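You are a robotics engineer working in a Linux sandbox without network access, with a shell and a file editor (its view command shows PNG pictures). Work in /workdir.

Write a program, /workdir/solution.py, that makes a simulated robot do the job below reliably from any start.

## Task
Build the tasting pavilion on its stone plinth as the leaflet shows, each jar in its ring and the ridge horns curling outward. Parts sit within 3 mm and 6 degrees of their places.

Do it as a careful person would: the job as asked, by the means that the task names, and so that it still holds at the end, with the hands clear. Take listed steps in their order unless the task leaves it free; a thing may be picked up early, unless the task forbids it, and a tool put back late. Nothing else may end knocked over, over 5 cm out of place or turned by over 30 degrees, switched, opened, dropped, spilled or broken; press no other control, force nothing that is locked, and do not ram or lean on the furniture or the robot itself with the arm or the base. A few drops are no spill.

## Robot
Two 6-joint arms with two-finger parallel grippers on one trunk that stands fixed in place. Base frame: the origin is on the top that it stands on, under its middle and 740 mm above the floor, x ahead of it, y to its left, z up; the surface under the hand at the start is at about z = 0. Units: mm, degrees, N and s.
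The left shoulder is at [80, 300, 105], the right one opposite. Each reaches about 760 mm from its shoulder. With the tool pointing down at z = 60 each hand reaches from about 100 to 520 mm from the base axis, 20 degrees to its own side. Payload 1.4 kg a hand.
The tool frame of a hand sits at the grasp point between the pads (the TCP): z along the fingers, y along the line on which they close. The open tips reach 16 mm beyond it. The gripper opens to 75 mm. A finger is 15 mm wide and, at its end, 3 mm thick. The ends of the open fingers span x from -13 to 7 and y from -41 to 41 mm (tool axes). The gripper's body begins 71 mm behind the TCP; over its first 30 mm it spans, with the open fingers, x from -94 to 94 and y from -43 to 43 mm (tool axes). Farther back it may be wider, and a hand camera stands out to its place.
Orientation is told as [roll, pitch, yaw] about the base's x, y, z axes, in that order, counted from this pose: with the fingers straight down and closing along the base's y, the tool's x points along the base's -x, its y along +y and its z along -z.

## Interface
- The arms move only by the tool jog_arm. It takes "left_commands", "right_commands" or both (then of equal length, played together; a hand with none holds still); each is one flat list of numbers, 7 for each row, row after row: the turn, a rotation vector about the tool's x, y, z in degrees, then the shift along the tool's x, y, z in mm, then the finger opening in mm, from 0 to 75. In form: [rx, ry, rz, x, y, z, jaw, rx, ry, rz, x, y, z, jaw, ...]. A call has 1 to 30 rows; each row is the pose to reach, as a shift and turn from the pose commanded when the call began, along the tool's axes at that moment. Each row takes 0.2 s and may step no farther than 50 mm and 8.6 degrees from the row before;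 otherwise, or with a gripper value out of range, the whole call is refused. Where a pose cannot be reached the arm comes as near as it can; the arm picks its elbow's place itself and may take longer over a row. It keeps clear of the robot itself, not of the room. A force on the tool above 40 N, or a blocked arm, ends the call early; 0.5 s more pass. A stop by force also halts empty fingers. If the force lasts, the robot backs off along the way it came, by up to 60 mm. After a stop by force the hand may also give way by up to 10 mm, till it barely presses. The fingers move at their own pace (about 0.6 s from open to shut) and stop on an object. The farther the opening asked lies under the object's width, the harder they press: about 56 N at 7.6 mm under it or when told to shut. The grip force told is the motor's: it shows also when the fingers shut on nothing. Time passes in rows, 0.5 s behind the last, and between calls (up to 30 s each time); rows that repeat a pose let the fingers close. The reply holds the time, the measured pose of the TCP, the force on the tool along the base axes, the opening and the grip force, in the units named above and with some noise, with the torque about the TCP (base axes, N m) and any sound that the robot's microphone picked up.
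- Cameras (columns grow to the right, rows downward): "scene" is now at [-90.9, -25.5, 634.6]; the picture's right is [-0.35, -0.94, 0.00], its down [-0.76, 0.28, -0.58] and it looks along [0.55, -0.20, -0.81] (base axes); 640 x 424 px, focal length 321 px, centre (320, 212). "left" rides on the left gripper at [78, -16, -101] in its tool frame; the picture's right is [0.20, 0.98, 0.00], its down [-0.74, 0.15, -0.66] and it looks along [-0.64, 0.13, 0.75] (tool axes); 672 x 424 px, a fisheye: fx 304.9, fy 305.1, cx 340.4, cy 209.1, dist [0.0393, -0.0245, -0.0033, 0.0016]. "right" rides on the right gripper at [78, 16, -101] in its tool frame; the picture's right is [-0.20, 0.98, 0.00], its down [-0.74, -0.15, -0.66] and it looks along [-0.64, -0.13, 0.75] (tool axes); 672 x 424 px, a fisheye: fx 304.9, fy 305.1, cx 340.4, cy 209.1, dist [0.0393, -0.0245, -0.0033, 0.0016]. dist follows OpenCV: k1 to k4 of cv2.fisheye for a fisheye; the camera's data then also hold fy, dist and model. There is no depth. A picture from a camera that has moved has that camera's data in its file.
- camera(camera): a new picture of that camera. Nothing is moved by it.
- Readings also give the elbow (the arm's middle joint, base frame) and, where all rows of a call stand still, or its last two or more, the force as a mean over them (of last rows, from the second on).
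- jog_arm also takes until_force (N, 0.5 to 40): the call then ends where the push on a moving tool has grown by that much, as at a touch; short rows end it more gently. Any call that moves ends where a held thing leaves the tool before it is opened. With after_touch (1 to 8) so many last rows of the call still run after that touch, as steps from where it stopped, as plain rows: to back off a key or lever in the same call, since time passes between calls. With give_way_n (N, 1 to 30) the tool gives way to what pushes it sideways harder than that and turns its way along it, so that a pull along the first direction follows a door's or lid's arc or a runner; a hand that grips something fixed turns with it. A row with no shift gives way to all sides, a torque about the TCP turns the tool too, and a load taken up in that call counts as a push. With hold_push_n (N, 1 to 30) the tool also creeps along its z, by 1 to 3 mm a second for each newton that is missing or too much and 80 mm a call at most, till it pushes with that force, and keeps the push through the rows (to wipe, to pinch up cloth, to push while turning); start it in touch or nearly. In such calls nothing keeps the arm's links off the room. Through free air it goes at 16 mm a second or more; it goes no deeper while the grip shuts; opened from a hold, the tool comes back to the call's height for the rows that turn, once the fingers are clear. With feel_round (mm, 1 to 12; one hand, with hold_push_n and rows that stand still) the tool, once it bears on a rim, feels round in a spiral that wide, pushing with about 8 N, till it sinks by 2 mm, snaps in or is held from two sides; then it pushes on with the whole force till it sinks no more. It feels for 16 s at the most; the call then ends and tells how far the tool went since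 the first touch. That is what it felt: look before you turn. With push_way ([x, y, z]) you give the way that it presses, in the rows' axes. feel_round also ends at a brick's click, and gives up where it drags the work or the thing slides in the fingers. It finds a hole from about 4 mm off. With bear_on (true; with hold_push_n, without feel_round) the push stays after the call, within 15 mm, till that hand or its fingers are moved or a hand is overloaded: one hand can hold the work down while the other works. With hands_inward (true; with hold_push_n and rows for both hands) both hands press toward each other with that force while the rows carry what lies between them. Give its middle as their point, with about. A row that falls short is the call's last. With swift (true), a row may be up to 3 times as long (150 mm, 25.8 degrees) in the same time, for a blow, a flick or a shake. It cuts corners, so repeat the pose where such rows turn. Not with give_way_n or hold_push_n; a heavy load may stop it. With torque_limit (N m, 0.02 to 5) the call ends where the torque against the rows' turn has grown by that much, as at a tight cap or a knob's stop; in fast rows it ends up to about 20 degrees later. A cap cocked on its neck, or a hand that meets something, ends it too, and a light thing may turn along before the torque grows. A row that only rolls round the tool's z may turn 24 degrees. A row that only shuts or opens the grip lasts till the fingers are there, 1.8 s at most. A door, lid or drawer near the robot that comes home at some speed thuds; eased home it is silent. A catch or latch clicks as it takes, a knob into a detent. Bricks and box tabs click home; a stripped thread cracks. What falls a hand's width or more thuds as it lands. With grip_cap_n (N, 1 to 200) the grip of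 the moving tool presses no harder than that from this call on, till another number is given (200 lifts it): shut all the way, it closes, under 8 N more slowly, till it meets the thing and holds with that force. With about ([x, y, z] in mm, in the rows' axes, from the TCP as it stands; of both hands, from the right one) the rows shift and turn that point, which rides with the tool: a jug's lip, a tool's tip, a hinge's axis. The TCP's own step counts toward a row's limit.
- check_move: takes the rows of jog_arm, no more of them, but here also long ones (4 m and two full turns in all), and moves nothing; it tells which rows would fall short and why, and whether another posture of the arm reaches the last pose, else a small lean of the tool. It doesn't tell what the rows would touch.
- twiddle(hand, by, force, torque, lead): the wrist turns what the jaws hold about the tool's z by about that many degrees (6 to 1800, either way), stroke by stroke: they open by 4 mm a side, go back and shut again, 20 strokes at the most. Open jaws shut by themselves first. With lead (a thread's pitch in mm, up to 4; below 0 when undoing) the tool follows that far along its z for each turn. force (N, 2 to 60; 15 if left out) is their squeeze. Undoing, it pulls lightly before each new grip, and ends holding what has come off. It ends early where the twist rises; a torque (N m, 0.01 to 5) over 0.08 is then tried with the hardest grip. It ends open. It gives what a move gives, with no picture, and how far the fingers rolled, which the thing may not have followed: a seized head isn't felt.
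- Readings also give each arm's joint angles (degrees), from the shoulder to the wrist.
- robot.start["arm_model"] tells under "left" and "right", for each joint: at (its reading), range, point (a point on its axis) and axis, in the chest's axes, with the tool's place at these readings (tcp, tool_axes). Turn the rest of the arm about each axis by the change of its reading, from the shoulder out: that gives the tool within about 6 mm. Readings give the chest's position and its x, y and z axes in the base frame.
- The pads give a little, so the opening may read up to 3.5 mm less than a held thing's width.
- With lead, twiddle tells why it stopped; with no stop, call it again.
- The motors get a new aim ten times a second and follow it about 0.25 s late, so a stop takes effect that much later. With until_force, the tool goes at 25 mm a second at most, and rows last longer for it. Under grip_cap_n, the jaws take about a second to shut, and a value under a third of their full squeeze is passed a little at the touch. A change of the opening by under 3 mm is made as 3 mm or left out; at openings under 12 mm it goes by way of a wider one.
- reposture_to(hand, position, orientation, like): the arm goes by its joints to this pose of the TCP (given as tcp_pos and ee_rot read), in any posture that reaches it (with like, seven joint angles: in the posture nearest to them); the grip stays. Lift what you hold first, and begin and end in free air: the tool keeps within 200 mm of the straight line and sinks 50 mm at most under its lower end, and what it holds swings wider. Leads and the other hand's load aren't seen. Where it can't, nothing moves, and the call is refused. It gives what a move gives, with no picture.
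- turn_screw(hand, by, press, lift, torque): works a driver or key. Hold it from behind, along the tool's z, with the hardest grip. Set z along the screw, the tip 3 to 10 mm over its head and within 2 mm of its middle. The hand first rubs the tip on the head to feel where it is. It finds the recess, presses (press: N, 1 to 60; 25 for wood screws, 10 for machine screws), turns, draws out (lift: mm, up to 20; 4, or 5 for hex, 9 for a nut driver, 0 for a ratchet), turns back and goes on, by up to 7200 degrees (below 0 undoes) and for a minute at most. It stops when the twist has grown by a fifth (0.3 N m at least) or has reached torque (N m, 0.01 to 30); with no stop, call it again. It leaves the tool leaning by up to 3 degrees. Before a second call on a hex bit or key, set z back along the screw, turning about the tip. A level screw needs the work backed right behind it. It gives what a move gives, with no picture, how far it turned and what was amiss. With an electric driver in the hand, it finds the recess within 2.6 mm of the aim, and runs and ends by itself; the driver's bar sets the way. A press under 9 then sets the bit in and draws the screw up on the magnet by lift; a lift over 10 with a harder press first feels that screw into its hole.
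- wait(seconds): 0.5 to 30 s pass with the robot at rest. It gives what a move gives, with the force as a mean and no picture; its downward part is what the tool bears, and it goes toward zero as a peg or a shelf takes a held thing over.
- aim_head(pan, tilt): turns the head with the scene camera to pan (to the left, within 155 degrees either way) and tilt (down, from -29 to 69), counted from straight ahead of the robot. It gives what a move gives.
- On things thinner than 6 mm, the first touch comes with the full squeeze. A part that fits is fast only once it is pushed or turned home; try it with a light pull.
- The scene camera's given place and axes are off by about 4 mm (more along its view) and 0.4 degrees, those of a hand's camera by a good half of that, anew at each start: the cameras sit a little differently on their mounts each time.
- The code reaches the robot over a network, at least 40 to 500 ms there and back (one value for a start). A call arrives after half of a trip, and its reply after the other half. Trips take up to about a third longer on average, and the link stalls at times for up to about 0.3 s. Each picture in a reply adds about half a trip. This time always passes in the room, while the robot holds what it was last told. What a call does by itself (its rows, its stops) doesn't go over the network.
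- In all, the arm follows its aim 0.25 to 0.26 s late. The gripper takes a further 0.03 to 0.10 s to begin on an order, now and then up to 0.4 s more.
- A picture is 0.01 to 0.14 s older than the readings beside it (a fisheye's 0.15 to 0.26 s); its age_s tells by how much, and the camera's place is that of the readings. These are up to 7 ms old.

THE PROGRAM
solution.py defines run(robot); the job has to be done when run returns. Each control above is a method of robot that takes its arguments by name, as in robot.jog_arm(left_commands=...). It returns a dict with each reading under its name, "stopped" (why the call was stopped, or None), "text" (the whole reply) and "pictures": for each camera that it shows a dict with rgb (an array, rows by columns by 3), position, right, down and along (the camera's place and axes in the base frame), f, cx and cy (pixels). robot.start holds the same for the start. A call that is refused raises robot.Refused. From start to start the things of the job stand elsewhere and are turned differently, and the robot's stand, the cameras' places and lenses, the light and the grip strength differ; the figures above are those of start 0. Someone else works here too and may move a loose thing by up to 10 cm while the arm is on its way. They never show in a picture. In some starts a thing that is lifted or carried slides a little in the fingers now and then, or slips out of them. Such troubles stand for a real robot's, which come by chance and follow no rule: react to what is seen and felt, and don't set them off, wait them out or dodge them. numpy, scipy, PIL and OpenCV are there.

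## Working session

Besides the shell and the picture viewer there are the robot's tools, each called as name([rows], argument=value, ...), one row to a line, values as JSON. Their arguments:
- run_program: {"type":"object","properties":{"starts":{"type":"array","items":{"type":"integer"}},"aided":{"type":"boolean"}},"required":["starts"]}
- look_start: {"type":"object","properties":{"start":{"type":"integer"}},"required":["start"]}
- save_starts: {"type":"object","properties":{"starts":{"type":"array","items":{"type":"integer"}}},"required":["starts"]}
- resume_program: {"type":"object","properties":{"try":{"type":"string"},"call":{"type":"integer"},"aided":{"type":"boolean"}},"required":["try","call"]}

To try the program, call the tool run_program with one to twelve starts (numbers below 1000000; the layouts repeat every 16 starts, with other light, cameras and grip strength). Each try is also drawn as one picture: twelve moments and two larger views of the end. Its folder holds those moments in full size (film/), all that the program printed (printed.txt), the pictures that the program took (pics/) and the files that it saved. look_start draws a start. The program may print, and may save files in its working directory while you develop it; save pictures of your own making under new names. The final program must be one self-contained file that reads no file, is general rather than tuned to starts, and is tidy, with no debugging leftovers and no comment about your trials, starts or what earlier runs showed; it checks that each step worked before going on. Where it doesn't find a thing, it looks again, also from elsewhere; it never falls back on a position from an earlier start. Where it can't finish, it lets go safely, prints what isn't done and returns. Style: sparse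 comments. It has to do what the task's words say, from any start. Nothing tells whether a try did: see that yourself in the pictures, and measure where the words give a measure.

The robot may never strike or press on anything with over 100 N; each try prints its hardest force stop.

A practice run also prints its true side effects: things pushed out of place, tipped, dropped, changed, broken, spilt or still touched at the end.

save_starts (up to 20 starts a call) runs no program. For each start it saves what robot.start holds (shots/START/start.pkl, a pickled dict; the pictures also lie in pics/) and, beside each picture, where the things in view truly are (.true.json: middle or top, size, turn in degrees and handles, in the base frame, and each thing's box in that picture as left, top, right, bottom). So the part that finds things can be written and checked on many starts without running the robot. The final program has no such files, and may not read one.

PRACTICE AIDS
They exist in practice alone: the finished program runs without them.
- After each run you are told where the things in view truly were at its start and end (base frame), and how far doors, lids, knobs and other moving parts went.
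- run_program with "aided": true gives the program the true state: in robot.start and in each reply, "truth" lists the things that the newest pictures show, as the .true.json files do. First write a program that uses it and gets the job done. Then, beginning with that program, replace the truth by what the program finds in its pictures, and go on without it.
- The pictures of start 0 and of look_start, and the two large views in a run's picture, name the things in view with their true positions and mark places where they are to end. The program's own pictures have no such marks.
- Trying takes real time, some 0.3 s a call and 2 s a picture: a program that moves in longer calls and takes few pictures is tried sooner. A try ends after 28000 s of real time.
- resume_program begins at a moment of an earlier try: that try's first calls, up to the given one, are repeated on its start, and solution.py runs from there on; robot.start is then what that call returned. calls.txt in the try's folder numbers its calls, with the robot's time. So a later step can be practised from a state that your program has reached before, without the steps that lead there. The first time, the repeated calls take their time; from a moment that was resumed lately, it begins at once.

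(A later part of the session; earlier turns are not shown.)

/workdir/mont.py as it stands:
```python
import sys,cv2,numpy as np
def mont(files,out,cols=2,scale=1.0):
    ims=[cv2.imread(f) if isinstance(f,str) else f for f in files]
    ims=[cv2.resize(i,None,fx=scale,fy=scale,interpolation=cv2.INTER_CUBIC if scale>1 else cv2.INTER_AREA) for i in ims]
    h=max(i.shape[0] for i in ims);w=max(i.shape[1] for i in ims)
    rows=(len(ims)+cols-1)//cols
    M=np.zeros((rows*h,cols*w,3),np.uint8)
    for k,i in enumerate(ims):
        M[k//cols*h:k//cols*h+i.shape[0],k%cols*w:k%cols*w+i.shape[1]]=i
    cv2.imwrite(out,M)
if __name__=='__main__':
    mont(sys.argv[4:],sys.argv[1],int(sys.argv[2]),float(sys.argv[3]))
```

View /workdir/v/a.png

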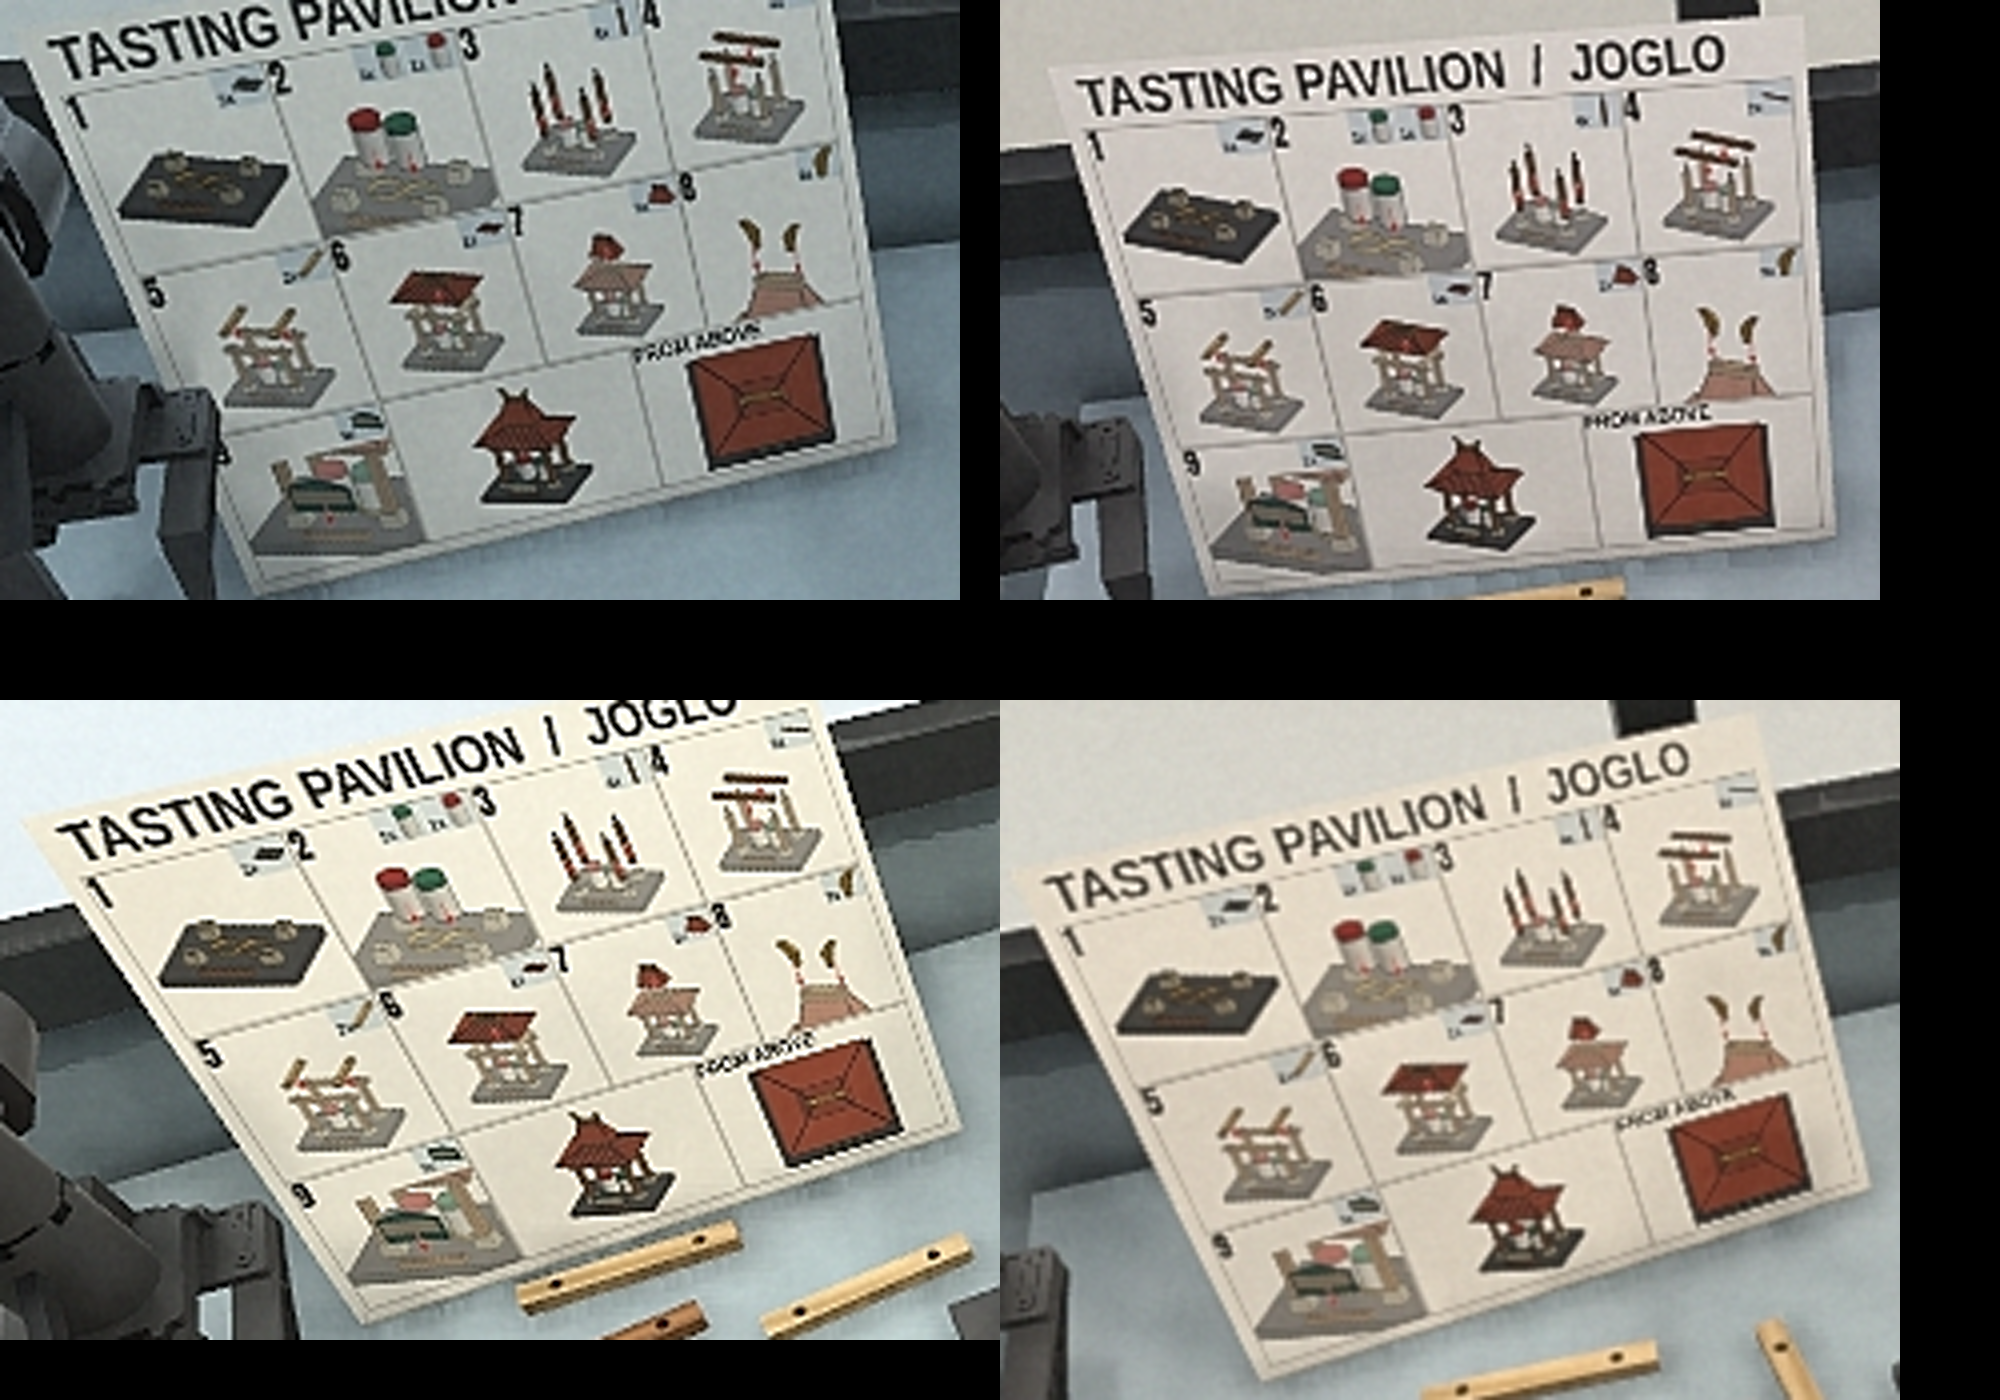

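```bash
mkdir -p /workdir/dev && cd /workdir/dev && cat > kin.py <<'E'
import numpy as np, cv2
from scipy.spatial.transform import Rotation as Rot
R0=np.diag([-1.,1.,-1.])
def T_(R=np.eye(3),p=(0,0,0)):
    T=np.eye(4);T[:3,:3]=R;T[:3,3]=p;return T
def inv(T):
    return T_(T[:3,:3].T,-T[:3,:3].T@T[:3,3])
def rv(v): return cv2.Rodrigues(np.radians(np.asarray(v,float)))[0]
def vr(R): return np.degrees(Rot.from_matrix(R).as_rotvec())
def Rz(a): return rv([0,0,a])
def Ry(a): return rv([0,a,0])
def Rx(a): return rv([a,0,0])
def read(r,h):
    return T_(Rot.from_euler('xyz',r[h+'_ee_rot'],degrees=True).as_matrix()@R0,r[h+'_tcp_pos'])
def eul(T): return Rot.from_matrix(T[:3,:3]@R0).as_euler('xyz',degrees=True)
def tool(p,az,tilt,roll=0): return T_(Rz(az)@Ry(-tilt)@R0@Rz(roll),p)
IDX=[0,1,3,4,5,6]
class Kin:
    def __init__(s,m,chest=(0,0,105)):
        s.at=np.array(m['at'])[IDX];s.rng=np.array(m['range'])[IDX]
        s.pt=np.array(m['point'])[IDX]+chest;s.ax=np.array(m['axis'])[IDX]
        s.ax/=np.linalg.norm(s.ax,axis=1)[:,None]
        s.T0=T_(Rot.from_matrix(np.array(m['tool_axes']).T).as_matrix(),np.array(m['tcp'])+chest)
    def fk(s,q,full=False):
        T=np.eye(4);P=[];A=[]
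        for i in range(6):
            P.append(T[:3,:3]@s.pt[i]+T[:3,3]);A.append(T[:3,:3]@s.ax[i])
            R=rv(s.ax[i]*(q[i]-s.at[i]));T=T@T_(R,s.pt[i]-R@s.pt[i])
        T=T@s.T0
        return (T,np.array(P),np.array(A)) if full else T
    def ik(s,G,q0=None,n=60,m=0):
        q=np.array(s.at if q0 is None else q0,float)
        for _ in range(n):
            T,P,A=s.fk(q,True)
            e=np.r_[G[:3,3]-T[:3,3],200*np.radians(vr(G[:3,:3]@T[:3,:3].T))]
            if np.linalg.norm(e)<.05:break
            J=np.vstack([np.cross(A,T[:3,3]-P).T,200*A.T])
            d=np.degrees(np.linalg.solve(J.T@J+30*np.eye(6),J.T@e))
            q=np.clip(q+d*min(1,20/np.abs(d).max()),s.rng[:,0]+m,s.rng[:,1]-m)
        return q,np.linalg.norm(e)
E
cat > t.py <<'E'
from kin import *
import pickle
s=pickle.load(open('../shots/0/start.pkl','rb'))
np.set_printoptions(precision=2,suppress=True,linewidth=150)
for h in('left','right'):
    k=Kin(s['arm_model'][h])
    T,P,A=k.fk([0,0,90,90,90,0],True);print(T,P,A,sep='\n')
k=Kin(s['arm_model']['right'])
for tilt in (0,15,30,45,60,75,90):
  print('tilt',tilt)
  for z in (10,100,170,250,330):
    ok=[r for r in range(60,800,20) if k.ik(tool([60+r,-300,z],0,tilt),m=2)[1]<.5]
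    print('  ',z,(min(ok),max(ok)) if ok else None,end='')
  print()
E
python3 t.py
```

```text
[[ -1.     0.     0.   281.04]
 [  0.     1.    -0.   300.03]
 [ -0.    -0.    -1.   188.75]
 [  0.     0.     0.     1.  ]]
[[ 60.   300.    64.1 ]
 [ 80.   299.94 105.  ]
 [ 79.97 299.95 368.98]
 [324.95 299.91 429.06]
 [364.5  299.98 355.02]
 [324.99 300.01 319.74]]
[[ 0.  0. -1.]
 [ 0.  1.  0.]
 [ 0.  1. -0.]
 [ 0.  1. -0.]
 [ 1. -0.  0.]
 [-0.  0.  1.]]
[[  -1.     -0.      0.    281.03]
 [  -0.      1.     -0.   -299.97]
 [  -0.     -0.     -1.    188.74]
 [   0.      0.      0.      1.  ]]
[[  60.   -300.     64.1 ]
 [  80.   -299.93  105.  ]
 [  79.99 -299.98  368.99]
 [ 324.95 -300.01  429.08]
 [ 364.46 -300.05  355.07]
 [ 325.04 -299.96  319.74]]
[[ 0.  0.  1.]
 [ 0.  1.  0.]
 [ 0.  1.  0.]
 [ 0.  1. -0.]
 [-1.  0. -0.]
 [ 0. -0. -1.]]
tilt 0
   10 (60, 460)   100 (60, 400)   170 (200, 240)   250 None   330 None
tilt 15
   10 (60, 520)   100 (60, 480)   170 (100, 420)   250 None   330 None
tilt 30
   10 (80, 600)   100 (60, 560)   170 (80, 520)   250 (160, 440)   330 None
tilt 45
   10 (140, 660)   100 (80, 620)   170 (60, 600)   250 (100, 540)   330 (160, 440)
tilt 60
   10 (280, 700)   100 (160, 680)   170 (100, 660)   250 (60, 620)   330 (80, 540)
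tilt 75
   10 (340, 740)   100 (220, 740)   170 (180, 720)   250 (80, 680)   330 (60, 620)
tilt 90
   10 (540, 760)   100 (360, 760)   170 (240, 760)   250 (200, 740)   330 (60, 700)
```

```bash
cd /workdir/dev && cat > ex.py <<'E'
import pickle,time
class X:
    def __init__(s,robot):
        s.r=robot;s.last=robot.start;s.cmd={};s.kin={h:Kin(robot.start['arm_model'][h]) for h in('left','right')}
        s.jaw={'left':75,'right':75};s.log=[];s.n=0
    def sync(s,h,T):
        s.last=s.r.reposture_to(hand=h,position=[float(v) for v in T[:3,3]],orientation=[float(v) for v in eul(T)]);s.cmd[h]=T.copy()
        s.rep(h,'sync')
    def rep(s,h,tag=''):
        M=read(s.last,h);C=s.cmd[h]
        print(tag,h,'t',s.last['clock'],'cmd',np.round(C[:3,3],1),'err',np.round(M[:3,3]-C[:3,3],1),np.round(vr(M[:3,:3]@C[:3,:3].T),1),'F',s.last[h+'_ft_force'],'q',s.last[h+'_joint angles'],'w',s.last[h+'_grip_width'],s.last['stopped'])
    def go(s,h,G,jaw=None,step=35,hold=1,**kw):
        if jaw is not None:s.jaw[h]=jaw
        C=s.cmd[h];D=inv(C)@G;w=vr(D[:3,:3]);n=int(max(1,np.ceil(np.linalg.norm(w)/7),np.ceil(np.linalg.norm(D[:3,3])/step)))
        if n>28:
            s.go(h,C@T_(rv(w/2),D[:3,3]/2),step=step,hold=0);return s.go(h,G,step=step,hold=hold,**kw)
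        rows=[]
        for i in list(range(1,n+1))+[n]*hold: rows+=[*(w*i/n),*(D[:3,3]*i/n),s.jaw[h]]
        s.last=s.r.jog_arm(**{h+'_commands':[float(v) for v in rows]},**kw);s.cmd[h]=G.copy()
        s.rep(h,'go')
        if s.last['stopped']:print(s.last['text'])
        return s.last
    def shot(s,cam,tag=''):
        r=s.r.camera(camera=cam);p=dict(r['pictures'][cam])
        e=dict(tag=tag,cam=cam,pic=p,read={k:v for k,v in r.items() if k not in('pictures',)},last={k:v for k,v in s.last.items() if k not in('pictures',)},cmd={k:v.copy() for k,v in s.cmd.items()})
        s.log.append(e);return e
    def save(s): pickle.dump(s.log,open('log.pkl','wb'))
E
cat > e1.py <<'E'
def run(robot):
    x=X(robot)
    print(robot.start.keys());print(robot.start.get('truth'))
    print([m for m in dir(robot) if not m.startswith('__')])
    x.sync('right',tool([360,-300,160],0,10))
    print(x.last['text'],x.last.keys())
    x.sync('left',tool([360,300,190],0,25))
    r=x.go('right',tool([330,-300,160],0,5));print(r['text'],r['pictures'].keys())
    e=x.shot('right','plinth');print(e['read'])
    for p,az,t,ro in [([330,-300,110],0,-15,0),([380,-300,110],0,-15,0),([300,-300,110],0,0,0),([260,-300,110],0,10,0),([230,-300,80],0,30,0),([300,-300,120],0,0,60),([300,-300,120],0,0,-60),([300,-270,110],0,0,90),([300,-330,110],0,0,-90)]:
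        x.go('right',tool(p,az,t,ro));x.shot('right','plinth')
    x.go('right',tool([300,-400,150],-20,10))
    for p,az,t,ro in [([280,-600,130],-50,0,0),([240,-530,110],-50,20,0),([280,-600,130],-50,0,60),([280,-600,130],-50,0,-60),([450,-480,140],-30,20,0),([500,-500,110],-30,20,0),([480,-480,110],-30,20,50),([480,-380,110],0,15,0)]:
        x.go('right',tool(p,az,t,ro));x.shot('right','roof')
    x.go('right',tool([300,-300,200],0,25))
    x.go('right',tool([180,-150,200],50,20))
    for p,az,t,ro in [([200,-100,100],50,10,0),([215,-80,70],45,5,0),([200,-60,80],0,10,0),([190,-40,50],0,25,0)]:
        x.go('right',tool(p,az,t,ro));x.shot('right','horn')
    x.go('right',tool([180,-150,200],50,20))
    x.go('right',tool([300,-300,200],0,25))
    for p,az,t,ro in [([460,200,250],-10,45,0),([500,160,220],0,45,0),([500,60,220],0,45,0),([500,160,130],0,35,0),([500,60,130],0,35,0),([400,200,220],0,30,0),([260,170,190],-30,20,0),([240,150,170],-30,35,0)]:
        x.go('left',tool(p,az,t,ro));x.shot('left','leaf')
    x.go('left',tool([180,200,200],-30,20))
    for p,az,t,ro in [([190,110,90],0,15,0),([200,180,90],-60,10,0),([160,160,50],0,0,0)]:
        x.go('left',tool(p,az,t,ro));x.shot('left','sign')
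    x.shot('scene')
    x.save()
E
cat kin.py ex.py e1.py > ../solution.py
```

```text
(no output)
```

run_program(starts=[0], aided=true)

```text
start 0: the program ran to its end; ended at 98 s after 75 calls; force stops 0; side effects: none; picture: runs/002_start0/film.png
truly, at the start (base frame, mm): teak post middle [294.0, 128.0, 79.0], turned -90.0 degrees; teak post middle [295.0, 68.0, 79.0], turned -90.0 degrees; teak post middle [295.0, 8.0, 79.0], turned -90.0 degrees; teak post middle [295.0, -52.0, 79.0], turned -90.0 degrees; jam tasting jar middle [503.0, -306.0, 32.0], turned 1.0 degrees; choco tasting jar middle [581.0, -364.0, 32.0], turned -53.0 degrees; long beam middle [403.0, 8.0, 6.0], turned -90.0 degrees; long beam middle [149.0, 156.0, 6.0], turned 92.0 degrees; short beam middle [479.0, 34.0, 6.0], turned 86.0 degrees; short beam middle [400.0, -119.0, 6.0], turned 5.0 degrees; wide roof middle [297.0, -621.0, 31.0], turned 168.0 degrees; steep roof middle [562.0, -542.0, 37.0], turned 64.0 degrees; ridge horn middle [245.0, -13.0, 27.0], turned -90.0 degrees; ridge horn middle [245.0, -68.0, 27.0], turned -90.0 degrees; tasting sign middle [242.0, 98.0, 35.0], turned -90.0 degrees; stone plinth middle [307.0, -300.0, 21.0], turned -90.0 degrees
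truly, at the end (base frame, mm): teak post middle [294.0, 128.0, 79.0], turned -90.0 degrees; teak post middle [295.0, 68.0, 79.0], turned -90.0 degrees; teak post middle [295.0, 8.0, 79.0], turned -90.0 degrees; teak post middle [295.0, -52.0, 79.0], turned -90.0 degrees; jam tasting jar middle [503.0, -306.0, 32.0], turned 1.0 degrees; choco tasting jar middle [581.0, -364.0, 32.0], turned -53.0 degrees; long beam middle [403.0, 8.0, 6.0], turned -90.0 degrees; long beam middle [149.0, 156.0, 6.0], turned 92.0 degrees; short beam middle [479.0, 34.0, 6.0], turned 86.0 degrees; short beam middle [400.0, -119.0, 6.0], turned 5.0 degrees; wide roof middle [297.0, -621.0, 31.0], turned 168.0 degrees; steep roof middle [562.0, -542.0, 37.0], turned 64.0 degrees; ridge horn middle [245.0, -13.0, 27.0], turned -90.0 degrees; ridge horn middle [245.0, -68.0, 27.0], turned -90.0 degrees; tasting sign middle [242.0, 98.0, 35.0], turned -90.0 degrees; parts holder middle [270.0, 38.0, 15.0], turned -90.0 degrees
13.6] F [-0.7, -1.5, -0.6] q [77.0, 9.9, 0.0, 102.2, 67.7, 83.0, 18.6] w 75.1 None
go right t 66.9 cmd [200. -60.  80.] err [-126.    51.6   19. ] [-0.9 10.7 20. ] F [-0.3, 0.9, -1.3] q [79.2, 8.4, 0.0, 101.5, 69.5, 89.0, 59.3] w 75.1 None
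go right t 68.0 cmd [190. -40.  50.] err [-116.    31.6   49. ] [-3.6 25.5 19.9] F [0.3, 0.8, -0.4] q [79.2, 8.4, 0.0, 101.5, 69.5, 89.0, 59.3] w 75.1 None
go right t 70.1 cmd [ 180. -150.  200.] err [-43.7  82.4  -5.9] [-6.3 22.8  4.1] F [-0.3, 0.0, -1.6] q [60.9, 1.5, 0.0, 88.2, 87.4, 76.4, 9.6] w 75.1 None
go right t 72.6 cmd [ 300. -300.  200.] err [-41.3  89.3 -37.6] [-6.  22.9  4.8] F [0.3, 0.0, 0.5] q [24.5, -2.4, 0.0, 98.3, 84.0, 95.2, 18.6] w 75.1 None
go left t 74.5 cmd [460. 200. 250.] err [-3.   1.4 -0.3] [-0.2  0.2 -0.1] F [-1.4, 0.8, -1.8] q [14.8, 2.8, 0.0, 81.9, 50.6, 93.2, 3.5] w 75.1 None
go left t 76.0 cmd [500. 160. 220.] err [-3.4  1.8  0. ] [ 0.   0.3 -0.2] F [-0.9, 0.8, -1.4] q [21.5, 13.7, 0.0, 75.8, 47.8, 104.8, 15.5] w 75.1 None
go left t 77.8 cmd [500.  60. 220.] err [-0.4 -0.4  1.4] [-0.3 -0.2 -0.3] F [-2.8, 1.0, -1.8] q [34.2, 27.5, 0.0, 56.1, 56.5, 113.1, 25.5] w 75.1 None
go left t 79.7 cmd [500. 160. 130.] err [ 0.3 -1.  -3.3] [0.2 0.5 0.1] F [3.5, -0.8, 1.4] q [20.4, 21.2, 0.0, 82.6, 43.5, 101.7, 17.0] w 75.1 None
go left t 81.4 cmd [500.  60. 130.] err [ 0.3 -1.2  0.7] [-0.3  0.  -0.3] F [-2.0, 1.5, -1.1] q [32.2, 32.4, 0.0, 65.1, 51.6, 107.5, 27.2] w 75.1 None
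go left t 83.8 cmd [400. 200. 220.] err [ 1.5 -1.4 -0.8] [ 0.2 -0.5  0.4] F [1.2, -1.0, 0.4] q [19.1, 3.8, 0.0, 81.1, 66.0, 99.9, 16.9] w 75.1 None
go left t 85.9 cmd [260. 170. 190.] err [ 1.8 -0.5  0.7] [-0.1 -0.3  0.4] F [4.0, -0.5, 3.4] q [33.2, -14.0, 0.0, 101.6, 72.2, 91.3, 3.4] w 75.1 None
go left t 87.6 cmd [240. 150. 170.] err [-0.2 -0.1  1.1] [-0.2  0.3 -0.3] F [1.2, 0.2, 0.5] q [42.7, -29.6, 0.0, 119.7, 55.7, 96.7, 10.4] w 75.1 None
go left t 89.4 cmd [180. 200. 200.] err [ 0.6 -0.2 -0.8] [-0.  -0.1  0.1] F [1.2, 0.2, -1.3] q [40.8, -30.0, 0.0, 108.8, 81.5, 93.8, 10.3] w 75.1 None
go left t 91.2 cmd [190. 110.  90.] err [0.  0.3 1.7] [-0.2 -0.1 -0.1] F [0.2, -0.1, 0.6] q [55.6, -11.6, 0.0, 121.5, 61.3, 102.3, 54.7] w 75.1 None
go left t 94.2 cmd [200. 180.  90.] err [ 1.9 -0.8  0.4] [-0.1 -0.5  0.2] F [0.0, 0.0, 0.3] q [42.0, -19.0, 0.0, 127.3, 61.7, 87.2, -17.6] w 75.1 None
go left t 97.1 cmd [160. 160.  50.] err [0.5 0.4 1.4] [ 0.1 -0.  -0.2] F [1.0, 0.0, 0.6] q [44.1, -13.4, 0.0, 133.3, 60.1, 90.1, 43.9] w 75.1 None
```

```bash
cd /workdir/runs/002_start0; ls . pics | head -30; cut -c1-700 printed.txt | grep -v '^left_\|^chest\|^head\|^right_[a-z_ ]*:' | head -48; head -8 calls.txt | cut -c1-200; cat pics/*right.true.json | head -c 600
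```

```text
.:
calls.txt
film
film.png
log.pkl
pics
printed.txt
solution.py

pics:
000_left.json
000_left.png
000_right.json
000_right.png
000_scene.json
000_scene.png
004_right.json
004_right.png
007_right.json
007_right.png
009_right.json
009_right.png
011_right.json
011_right.png
013_right.json
013_right.png
016_right.json
016_right.png
018_right.json
018_right.png
dict_keys(['stopped', 'text', 'clock', 'left_tcp_pos', 'left_ee_rot', 'left_ft_force', 'left_ft_torque', 'left_grip_width', 'left_grasp_force', 'left_joint angles', 'left_elbow', 'right_tcp_pos', 'right_ee_rot', 'right_ft_force', 'right_ft_torque', 'right_grip_width', 'right_grasp_force', 'right_joint angles', 'right_elbow', 'chest position', 'chest axes', 'head pan, tilt', 'truth', 'pictures', 'arm_model'])
[{'name': 'teak post', 'centre': [294.0, 128.0, 79.0], 'size': [16.0, 16.0, 138.0], 'yaw': -90.0, 'tilt': 0, 'foot_top_z': [10.0, 149.0]}, {'name': 'teak post', 'centre': [295.0, 68.0, 79.0], 'size': [16.0, 16.0, 138.0], 'yaw': -90.0, 'tilt': 0, 'foot_top_z': [10.0, 149.0]}, {'name': 'teak post', 'centre': [295.0, 8.0, 79.0], 'size': [16.0, 16.0, 138.0], 'yaw': -90.0, 'tilt': 0, 'foot_top_z': [10.0, 149.0]}, {'name': 'teak post', 'centre': [295.0, -52.0, 79.0], 'size': [16.0, 16.0, 138.0], 'yaw': -90.0, 'tilt': 0, 'foot_top_z': [10.0, 149.0]}, {'name': 'jam tasting jar', 'centre': [503.0, -306.0, 32.0], 'size': [44.0, 44.0, 63.0], 'yaw': 1.0, 'tilt': 0, 'foot_top_z': [0.0, 63.0]}, {'name': '
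['Refused', '_answer', '_n', 'start']
sync right t 1.1 cmd [ 360. -300.  160.] err [0.2 0.6 0. ] [0.1 0.3 0.1] F [5.7, -0.5, 3.1] q [0.1, 7.3, 0.0, 88.0, 75.0, 89.9, 0.0] w 75.1 None
clock: 1.1
sync left t 2.3 cmd [360. 300. 190.] err [ 0.3 -1.6  0.4] [-0.3  0.  -0.1] F [2.8, -0.4, 1.9] q [0.2, -5.8, 0.0, 96.0, 64.8, 89.8, 0.2] w 75.1 None
go right t 3.4 cmd [ 330. -300.  160.] err [ 2.4 -0.1 -0.1] [ 0.1 -0.2 -0.1] F [0.5, 0.6, -0.4] q [-0.1, 5.3, 0.0, 90.4, 79.1, 89.9, 0.0] w 75.1 None
clock: 3.4
right joints allow a turn about the tool's z of: [120.0, -120.0]
{'stopped': None, 'text': 'taken', 'taken': '', 'truth': [{'name': 'teak post', 'centre': [294.0, 128.0, 79.0], 'size': [16.0, 16.0, 138.0], 'yaw': -90.0, 'tilt': 0, 'foot_top_z': [10.0, 149.0]}, {'name': 'teak post', 'centre': [295.0, 68.0, 79.0], 'size': [16.0, 16.0, 138.0], 'yaw': -90.0, 'tilt': 0, 'foot_top_z': [10.0, 149.0]}, {'name': 'teak post', 'centre': [295.0, 8.0, 79.0], 'size': [16.0, 16.0, 138.0], 'yaw': -90.0, 'tilt': 0, 'foot_top_z': [10.0, 149.0]}, {'name': 'teak post', 'centre': [295.0, -52.0, 79.0], 'size': [16.0, 16.0, 138.0], 'yaw': -90.0, 'tilt': 0, 'foot_top_z': [10.0, 149.0]}, {'name': 'jam tasting jar', 'centre': [503.0, -306.0, 32.0], 'size': [44.0, 44.0, 63.0], 'yaw
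go right t 5.1 cmd [ 330. -300.  110.] err [-0.3  0.3  0. ] [-0.1 -0.5  0.1] F [-7.4, 0.1, -2.1] q [0.1, 22.5, 0.0, 85.3, 86.8, 90.1, 0.0] w 75.1 None
go right t 6.2 cmd [ 380. -300.  110.] err [-37.6  -0.1  -3. ] [-0.1 -0.5  0. ] F [-2.6, 0.5, -0.8] q [0.0, 25.4, 0.0, 81.7, 87.4, 90.1, 0.0] w 75.1 None
go right t 7.9 cmd [ 300. -300.  110.] err [-39.1  -0.2  -2.7] [0.  0.1 0. ] F [1.3, -0.3, 1.0] q [0.0, -5.7, 0.0, 114.0, 71.7, 90.0, -0.1] w 75.1 None
go right t 9.6 cmd [ 260. -300.  110.] err [-38.7  -0.3  -1.3] [ 0.1 -0.2  0. ] F [2.7, 0.2, 1.4] q [-0.3, -24.6, 0.0, 126.5, 67.9, 89.8, -0.2] w 75.1 None
go right t 10.9 cmd [ 230. -300.   80.] err [-18.1  -0.4  20.1] [ 0.1 14.   0. ] F [0.7, -0.3, 0.2] q [-0.3, -33.0, 0.0, 133.0, 64.0, 89.8, -0.3] w 75.1 None
go right t 14.0 cmd [ 300. -300.  120.] err [-9.5 -0.5 -0.1] [-0.3 13.5  0.4] F [0.4, 0.1, 0.7] q [-7.3, 8.4, 0.0, 99.3, 85.7, 92.1, 52.5] w 75.1 None
go right t 18.8 cmd [ 300. -300.  120.] err [-9.2 -1.7  0.2] [-0.2 13.9 -0.5] F [1.7, -0.1, -0.2] q [7.1, 8.9, 0.0, 99.0, 86.0, 88.4, -52.5] w 75.1 None
go right t 24.3 cmd [ 300. -270.  110.] err [-10.7  -0.7   0.9] [ 0.1 13.7  0.2] F [1.6, 0.6, -0.5] q [-3.1, 3.4, 0.0, 105.9, 84.4, 90.7, 86.7] w 75.1 None
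go right t 30.7 cmd [ 300. -330.  110.] err [-11.1   1.    0.7] [-0.1 13.8 -0.1] F [0.6, -0.6, 1.3] q [3.2, 3.5, 0.0, 105.9, 84.4, 89.3, -86.7] w 75.1 None
go right t 35.0 cmd [ 300. -400.  150.] err [-2.3  0.  -1. ] [ 0.1 13.7  0.3] F [0.1, -1.0, -0.5] q [-19.8, 9.2, 0.0, 89.8, 83.8, 94.5, -0.4] w 75.1 None
go right t 36.5 cmd [ 280. -600.  130.] err [ 3.5 88.6  9.6] [-1.3  9.5 13.6] F [1.7, -0.9, -0.1] q [-38.9, 23.1, 0.0, 75.1, 87.6, 97.7, -2.1] w 75.1 None
go right t 38.3 cmd [ 240. -530.  110.] err [-15.2  75.9  17.5] [-1.1 10.1 13.5] F [1.2, -1.3, 1.9] q [-37.2, -13.4, 0.0, 115.4, 64.4, 97.2, -2.9] w 75.1 None
go right t 41.2 cmd [ 280. -600.  130.] err [ 2.5 88.6  9. ] [-1.6  9.8 13.8] F [-1.8, 1.7, -1.9] q [-45.2, 18.4, 0.0, 79.9, 86.5, 98.7, 51.4] w 75.1 None
go right t 45.9 cmd [ 280. -600.  130.] err [ 2.2 88.2  8.7] [-1.1 10.  13.1] F [1.7, -1.1, 0.9] q [-33.0, 18.4, 0.0, 82.5, 86.2, 97.2, -55.7] w 75.1 None
go right t 48.5 cmd [ 450. -480.  140.] err [-34.  124.5 -20.3] [-0.9 10.  14. ] F [-7.5, 0.5, -3.4] q [-6.9, 19.4, 0.0, 82.2, 68.1, 96.3, 7.7] w 75.1 None
go right t 50.0 cmd [ 500. -500.  110.] err [-34.5 136.7 -27.3] [-1.   9.6 13.8] F [-3.8, 0.9, -1.9] q [-7.1, 31.0, 0.0, 73.8, 64.4, 96.3, 7.7] w 75.1 None
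go right t 52.7 cmd [ 480. -480.  110.] err [-36.4 130.6 -26.8] [-1.2 10.4 14. ] F [1.8, 0.7, 0.5] q [-10.0, 21.4, 0.0, 87.7, 60.4, 96.1, 54.6] w 75.1 None
go right t 56.2 cmd [ 480. -380.  110.] err [-59.5 126.9 -24.1] [-1.4  9.3 13.1] F [-1.9, -1.8, -0.3] q [7.9, 25.1, 0.0, 82.1, 67.3, 89.8, -5.3] w 75.1 None
go right t 58.8 cmd [ 300. -300.  200.] err [-56.7  87.9   3.5] [-1.1 10.  13.8] F [-0.3, -1.6, -1.1] q [25.6, -15.9, 0.0, 99.2, 82.0, 93.0, 11.4] w 75.1 None
go right t 61.3 cmd [ 180. -150.  200.] err [-87.9  54.   24.2] [-1.4  9.6 13.4] F [0.1, -1.7, -2.6] q [74.9, -13.9, 0.0, 93.0, 86.2, 85.9, 13.3] w 75.1 None
go right t 63.0 cmd [ 200. -100.  100.] err [-114.6   53.9   23.1] [-1.1  9.6 13.8] F [0.0, -0.3, 0.7] q [77.8, 0.1, 0.0, 104.8, 69.5, 83.9, 14.9] w 75.1 None
go right t 64.5 cmd [215. -80.  70.] err [-126.5   54.5   20.9] [-1.3  9.6 13.6] F [-0.7, -1.5, -0.6] q [77.0, 9.9, 0.0, 102.2, 67.7, 83.0, 18.6] w 75.1 None
go right t 66.9 cmd [200. -60.  80.] err [-126.    51.6   19. ] [-0.9 10.7 20. ] F [-0.3, 0.9, -1.3] q [79.2, 8.4, 0.0, 101.5, 69.5, 89.0, 59.3] w 75.1 None
go right t 68.0 cmd [190. -40.  50.] err [-116.    31.6   49. ] [-3.6 25.5 19.9] F [0.3, 0.8, -0.4] q [79.2, 8.4, 0.0, 101.5, 69.5, 89.0, 59.3] w 75.1 None
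go right t 70.1 cmd [ 180. -150.  200.] err [-43.7  82.4  -5.9] [-6.3 22.8  4.1] F [-0.3, 0.0, -1.6] q [60.9, 1.5, 0.0, 88.2, 87.4, 76.4, 9.6] w 75.1 None
go right t 72.6 cmd [ 300. -300.  200.] err [-41.3  89.3 -37.6] [-6.  22.9  4.8] F [0.3, 0.0, 0.5] q [24.5, -2.4, 0.0, 98.3, 84.0, 95.2, 18.6] w 75.1 None
go left t 74.5 cmd [460. 200. 250.] err [-3.   1.4 -0.3] [-0.2  0.2 -0.1] F [-1.4, 0.8, -1.8] q [14.8, 2.8, 0.0, 81.9, 50.6, 93.2, 3.5] w 75.1 None
go left t 76.0 cmd [500. 160. 220.] err [-3.4  1.8  0. ] [ 0.   0.3 -0.2] F [-0.9, 0.8, -1.4] q [21.5, 13.7, 0.0, 75.8, 47.8, 104.8, 15.5] w 75.1 None
go left t 77.8 cmd [500.  60. 220.] err [-0.4 -0.4  1.4] [-0.3 -0.2 -0.3] F [-2.8, 1.0, -1.8] q [34.2, 27.5, 0.0, 56.1, 56.5, 113.1, 25.5] w 75.1 None
go left t 79.7 cmd [500. 160. 130.] err [ 0.3 -1.  -3.3] [0.2 0.5 0.1] F [3.5, -0.8, 1.4] q [20.4, 21.2, 0.0, 82.6, 43.5, 101.7, 17.0] w 75.1 None
go left t 81.4 cmd [500.  60. 130.] err [ 0.3 -1.2  0.7] [-0.3  0.  -0.3] F [-2.0, 1.5, -1.1] q [32.2, 32.4, 0.0, 65.1, 51.6, 107.5, 27.2] w 75.1 None
go left t 83.8 cmd [400. 200. 220.] err [ 1.5 -1.4 -0.8] [ 0.2 -0.5  0.4] F [1.2, -1.0, 0.4] q [19.1, 3.8, 0.0, 81.1, 66.0, 99.9, 16.9] w 75.1 None
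go left t 85.9 cmd [260. 170. 190.] err [ 1.8 -0.5  0.7] [-0.1 -0.3  0.4] F [4.0, -0.5, 3.4] q [33.2, -14.0, 0.0, 101.6, 72.2, 91.3, 3.4] w 75.1 None
go left t 87.6 cmd [240. 150. 170.] err [-0.2 -0.1  1.1] [-0.2  0.3 -0.3] F [1.2, 0.2, 0.5] q [42.7, -29.6, 0.0, 119.7, 55.7, 96.7, 10.4] w 75.1 None
go left t 89.4 cmd [180. 200. 200.] err [ 0.6 -0.2 -0.8] [-0.  -0.1  0.1] F [1.2, 0.2, -1.3] q [40.8, -30.0, 0.0, 108.8, 81.5, 93.8, 10.3] w 75.1 None
go left t 91.2 cmd [190. 110.  90.] err [0.  0.3 1.7] [-0.2 -0.1 -0.1] F [0.2, -0.1, 0.6] q [55.6, -11.6, 0.0, 121.5, 61.3, 102.3, 54.7] w 75.1 None
go left t 94.2 cmd [200. 180.  90.] err [ 1.9 -0.8  0.4] [-0.1 -0.5  0.2] F [0.0, 0.0, 0.3] q [42.0, -19.0, 0.0, 127.3, 61.7, 87.2, -17.6] w 75.1 None
go left t 97.1 cmd [160. 160.  50.] err [0.5 0.4 1.4] [ 0.1 -0.  -0.2] F [1.0, 0.0, 0.6] q [44.1, -13.4, 0.0, 133.3, 60.1, 90.1, 43.9] w 75.1 None
1 1.1 s reposture_to
2 2.3 s reposture_to
3 3.4 s jog_arm
4 3.5 s camera
5 5.1 s jog_arm
6 5.3 s camera
7 6.2 s jog_arm
8 6.4 s cameracat: 'pics/*right.true.json': No such file or directory
```

```bash
cd /workdir/dev; cat > cam.py <<'E'
class Cam:
    def __init__(s,p):
        s.fish='dist' in p;s.f=np.array([p['f'],p.get('fy',p['f'])]);s.c=np.array([p['cx'],p['cy']]);s.k=np.array(p.get('dist',[0]*4),float)
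        s.T=T_(Rot.from_matrix(np.array([p['right'],p['down'],p['along']]).T).as_matrix(),p['position']);s.rgb=p['rgb']
    def pix(s,X):
        if not s.fish:return X[...,:2]/X[...,2:]*s.f+s.c
        r=np.hypot(X[...,0],X[...,1])+1e-9;t=np.arctan2(r,X[...,2]);t2=t*t;k=s.k
        d=t*(1+t2*(k[0]+t2*(k[1]+t2*(k[2]+t2*k[3]))))
        return X[...,:2]*(d/r)[...,None]*s.f+s.c
    def ray(s,u):
        x=(np.asarray(u,float)-s.c)/s.f
        if not s.fish:
            v=np.concatenate([x,np.ones_like(x[...,:1])],-1);return v/np.linalg.norm(v,axis=-1,keepdims=True)
        d=np.linalg.norm(x,axis=-1)+1e-9;t=d.copy();k=s.k
        for _ in range(8):
            t2=t*t;t=d/(1+t2*(k[0]+t2*(k[1]+t2*(k[2]+t2*k[3]))))
        return np.concatenate([x*(np.sin(t)/d)[...,None],np.cos(t)[...,None]],-1)
    def proj(s,P,T=None):
        T=s.T if T is None else T
        return s.pix((np.asarray(P,float)-T[:3,3])@T[:3,:3])
    def plane(s,O,U,V,w,h,res,T=None):
        a,b=np.meshgrid((np.arange(int(w/res))+.5)*res-w/2,(np.arange(int(h/res))+.5)*res-h/2)
        u=s.proj(np.asarray(O)+a[...,None]*np.asarray(U)+b[...,None]*np.asarray(V),T).astype(np.float32)
        return cv2.remap(s.rgb,u[...,0],u[...,1],cv2.INTER_CUBIC)
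E
cat kin.py cam.py > lib.py; cp ../mont.py .; python3 - <<'E'
from lib import *
from mont import mont
import pickle
L=pickle.load(open('../runs/002_start0/log.pkl','rb'))
print([(i,e['tag']) for i,e in enumerate(L)]); print(L[0]['read'].keys())
mont([e['pic']['rgb'][::-1,::-1,::-1] for e in L if e['tag']=='leaf'][:6],'../v/a.png',3,1)
print(set(t['name'] for e in L for t in e['read']['truth']))
for e in L:
  for t in e['read']['truth']:
    if t['name'] in('leaflet','parts holder'):print(t);break
E
```

```text
[(0, 'plinth'), (1, 'plinth'), (2, 'plinth'), (3, 'plinth'), (4, 'plinth'), (5, 'plinth'), (6, 'plinth'), (7, 'plinth'), (8, 'plinth'), (9, 'plinth'), (10, 'roof'), (11, 'roof'), (12, 'roof'), (13, 'roof'), (14, 'roof'), (15, 'roof'), (16, 'roof'), (17, 'roof'), (18, 'horn'), (19, 'horn'), (20, 'horn'), (21, 'horn'), (22, 'leaf'), (23, 'leaf'), (24, 'leaf'), (25, 'leaf'), (26, 'leaf'), (27, 'leaf'), (28, 'leaf'), (29, 'leaf'), (30, 'sign'), (31, 'sign'), (32, 'sign'), (33, '')]
dict_keys(['stopped', 'text', 'taken', 'truth'])
{'teak post', 'stone plinth', 'jam tasting jar', 'steep roof', 'short beam', 'ridge horn', 'tasting sign', 'parts holder', 'leaflet', 'wide roof', 'choco tasting jar', 'long beam'}
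{'name': 'parts holder', 'centre': [270.0, 38.0, 15.0], 'size': [250.0, 90.0, 30.0], 'yaw': -90.0, 'tilt': 0, 'foot_top_z': [0.0, 30.0]}
{'name': 'parts holder', 'centre': [270.0, 38.0, 15.0], 'size': [250.0, 90.0, 30.0], 'yaw': -90.0, 'tilt': 0, 'foot_top_z': [0.0, 30.0]}
{'name': 'parts holder', 'centre': [270.0, 38.0, 15.0], 'size': [250.0, 90.0, 30.0], 'yaw': -90.0, 'tilt': 0, 'foot_top_z': [0.0, 30.0]}
{'name': 'parts holder', 'centre': [270.0, 38.0, 15.0], 'size': [250.0, 90.0, 30.0], 'yaw': -90.0, 'tilt': 0, 'foot_top_z': [0.0, 30.0]}
{'name': 'parts holder', 'centre': [270.0, 38.0, 15.0], 'size': [250.0, 90.0, 30.0], 'yaw': -90.0, 'tilt': 0, 'foot_top_z': [0.0, 30.0]}
{'name': 'parts holder', 'centre': [270.0, 38.0, 15.0], 'size': [250.0, 90.0, 30.0], 'yaw': -90.0, 'tilt': 0, 'foot_top_z': [0.0, 30.0]}
{'name': 'parts holder', 'centre': [270.0, 38.0, 15.0], 'size': [250.0, 90.0, 30.0], 'yaw': -90.0, 'tilt': 0, 'foot_top_z': [0.0, 30.0]}
{'name': 'parts holder', 'centre': [270.0, 38.0, 15.0], 'size': [250.0, 90.0, 30.0], 'yaw': -90.0, 'tilt': 0, 'foot_top_z': [0.0, 30.0]}
{'name': 'parts holder', 'centre': [270.0, 38.0, 15.0], 'size': [250.0, 90.0, 30.0], 'yaw': -90.0, 'tilt': 0, 'foot_top_z': [0.0, 30.0]}
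{'name': 'parts holder', 'centre': [270.0, 38.0, 15.0], 'size': [250.0, 90.0, 30.0], 'yaw': -90.0, 'tilt': 0, 'foot_top_z': [0.0, 30.0]}
{'name': 'leaflet', 'centre': [654.0, 0.0, 133.0], 'size': [420.0, 193.0, 265.0], 'yaw': -85.0, 'tilt': 0, 'foot_top_z': [0.0, 265.0]}
{'name': 'parts holder', 'centre': [270.0, 38.0, 15.0], 'size': [250.0, 90.0, 30.0], 'yaw': -90.0, 'tilt': 0, 'foot_top_z': [0.0, 30.0]}
{'name': 'parts holder', 'centre': [270.0, 38.0, 15.0], 'size': [250.0, 90.0, 30.0], 'yaw': -90.0, 'tilt': 0, 'foot_top_z': [0.0, 30.0]}
{'name': 'parts holder', 'centre': [270.0, 38.0, 15.0], 'size': [250.0, 90.0, 30.0], 'yaw': -90.0, 'tilt': 0, 'foot_top_z': [0.0, 30.0]}
{'name': 'parts holder', 'centre': [270.0, 38.0, 15.0], 'size': [250.0, 90.0, 30.0], 'yaw': -90.0, 'tilt': 0, 'foot_top_z': [0.0, 30.0]}
```

View /workdir/v/a.png

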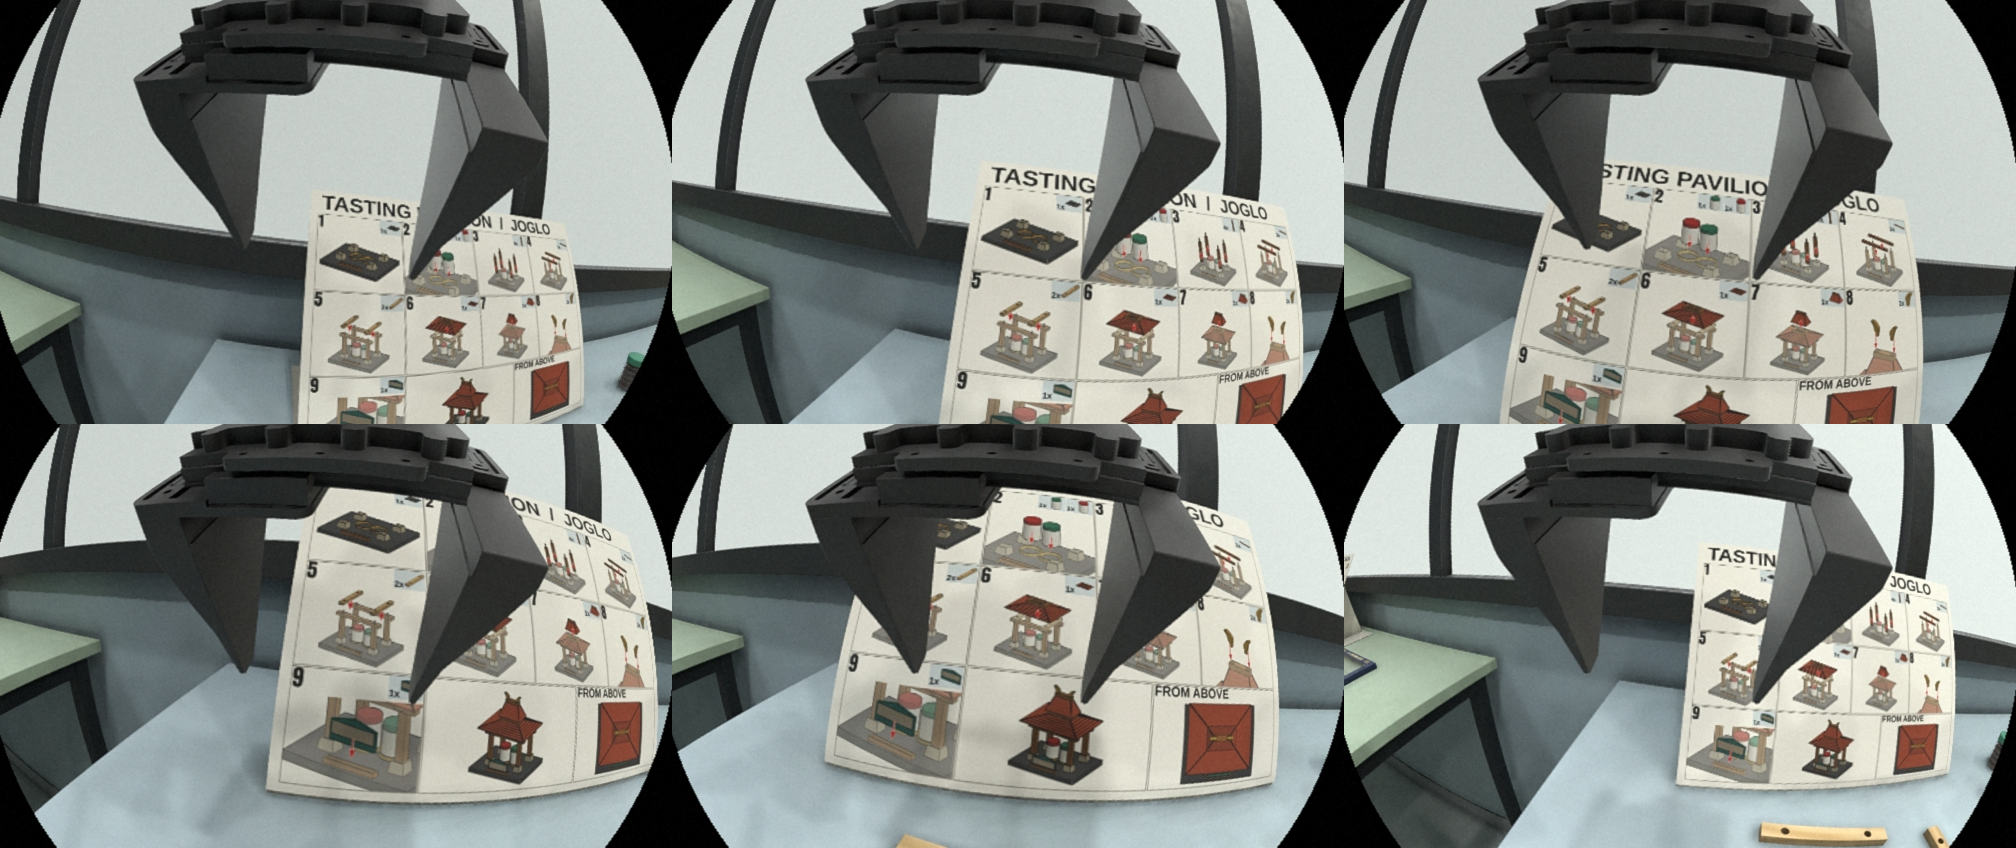

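```bash
cd /workdir/dev; python3 - <<'E'
from lib import *
from mont import mont
import pickle
L=pickle.load(open('../runs/002_start0/log.pkl','rb'))
u=lambda i:L[i]['pic']['rgb'][::-1,::-1,::-1]
mont([u(24)[180:400,180:580],u(26)[150:370,160:560]],'../v/a.png',1,3)
mont([u(i) for i in (0,1,3,4,6,8,10,12,15)],'../v/b.png',3,1)
E
```

```text
(no output)
```

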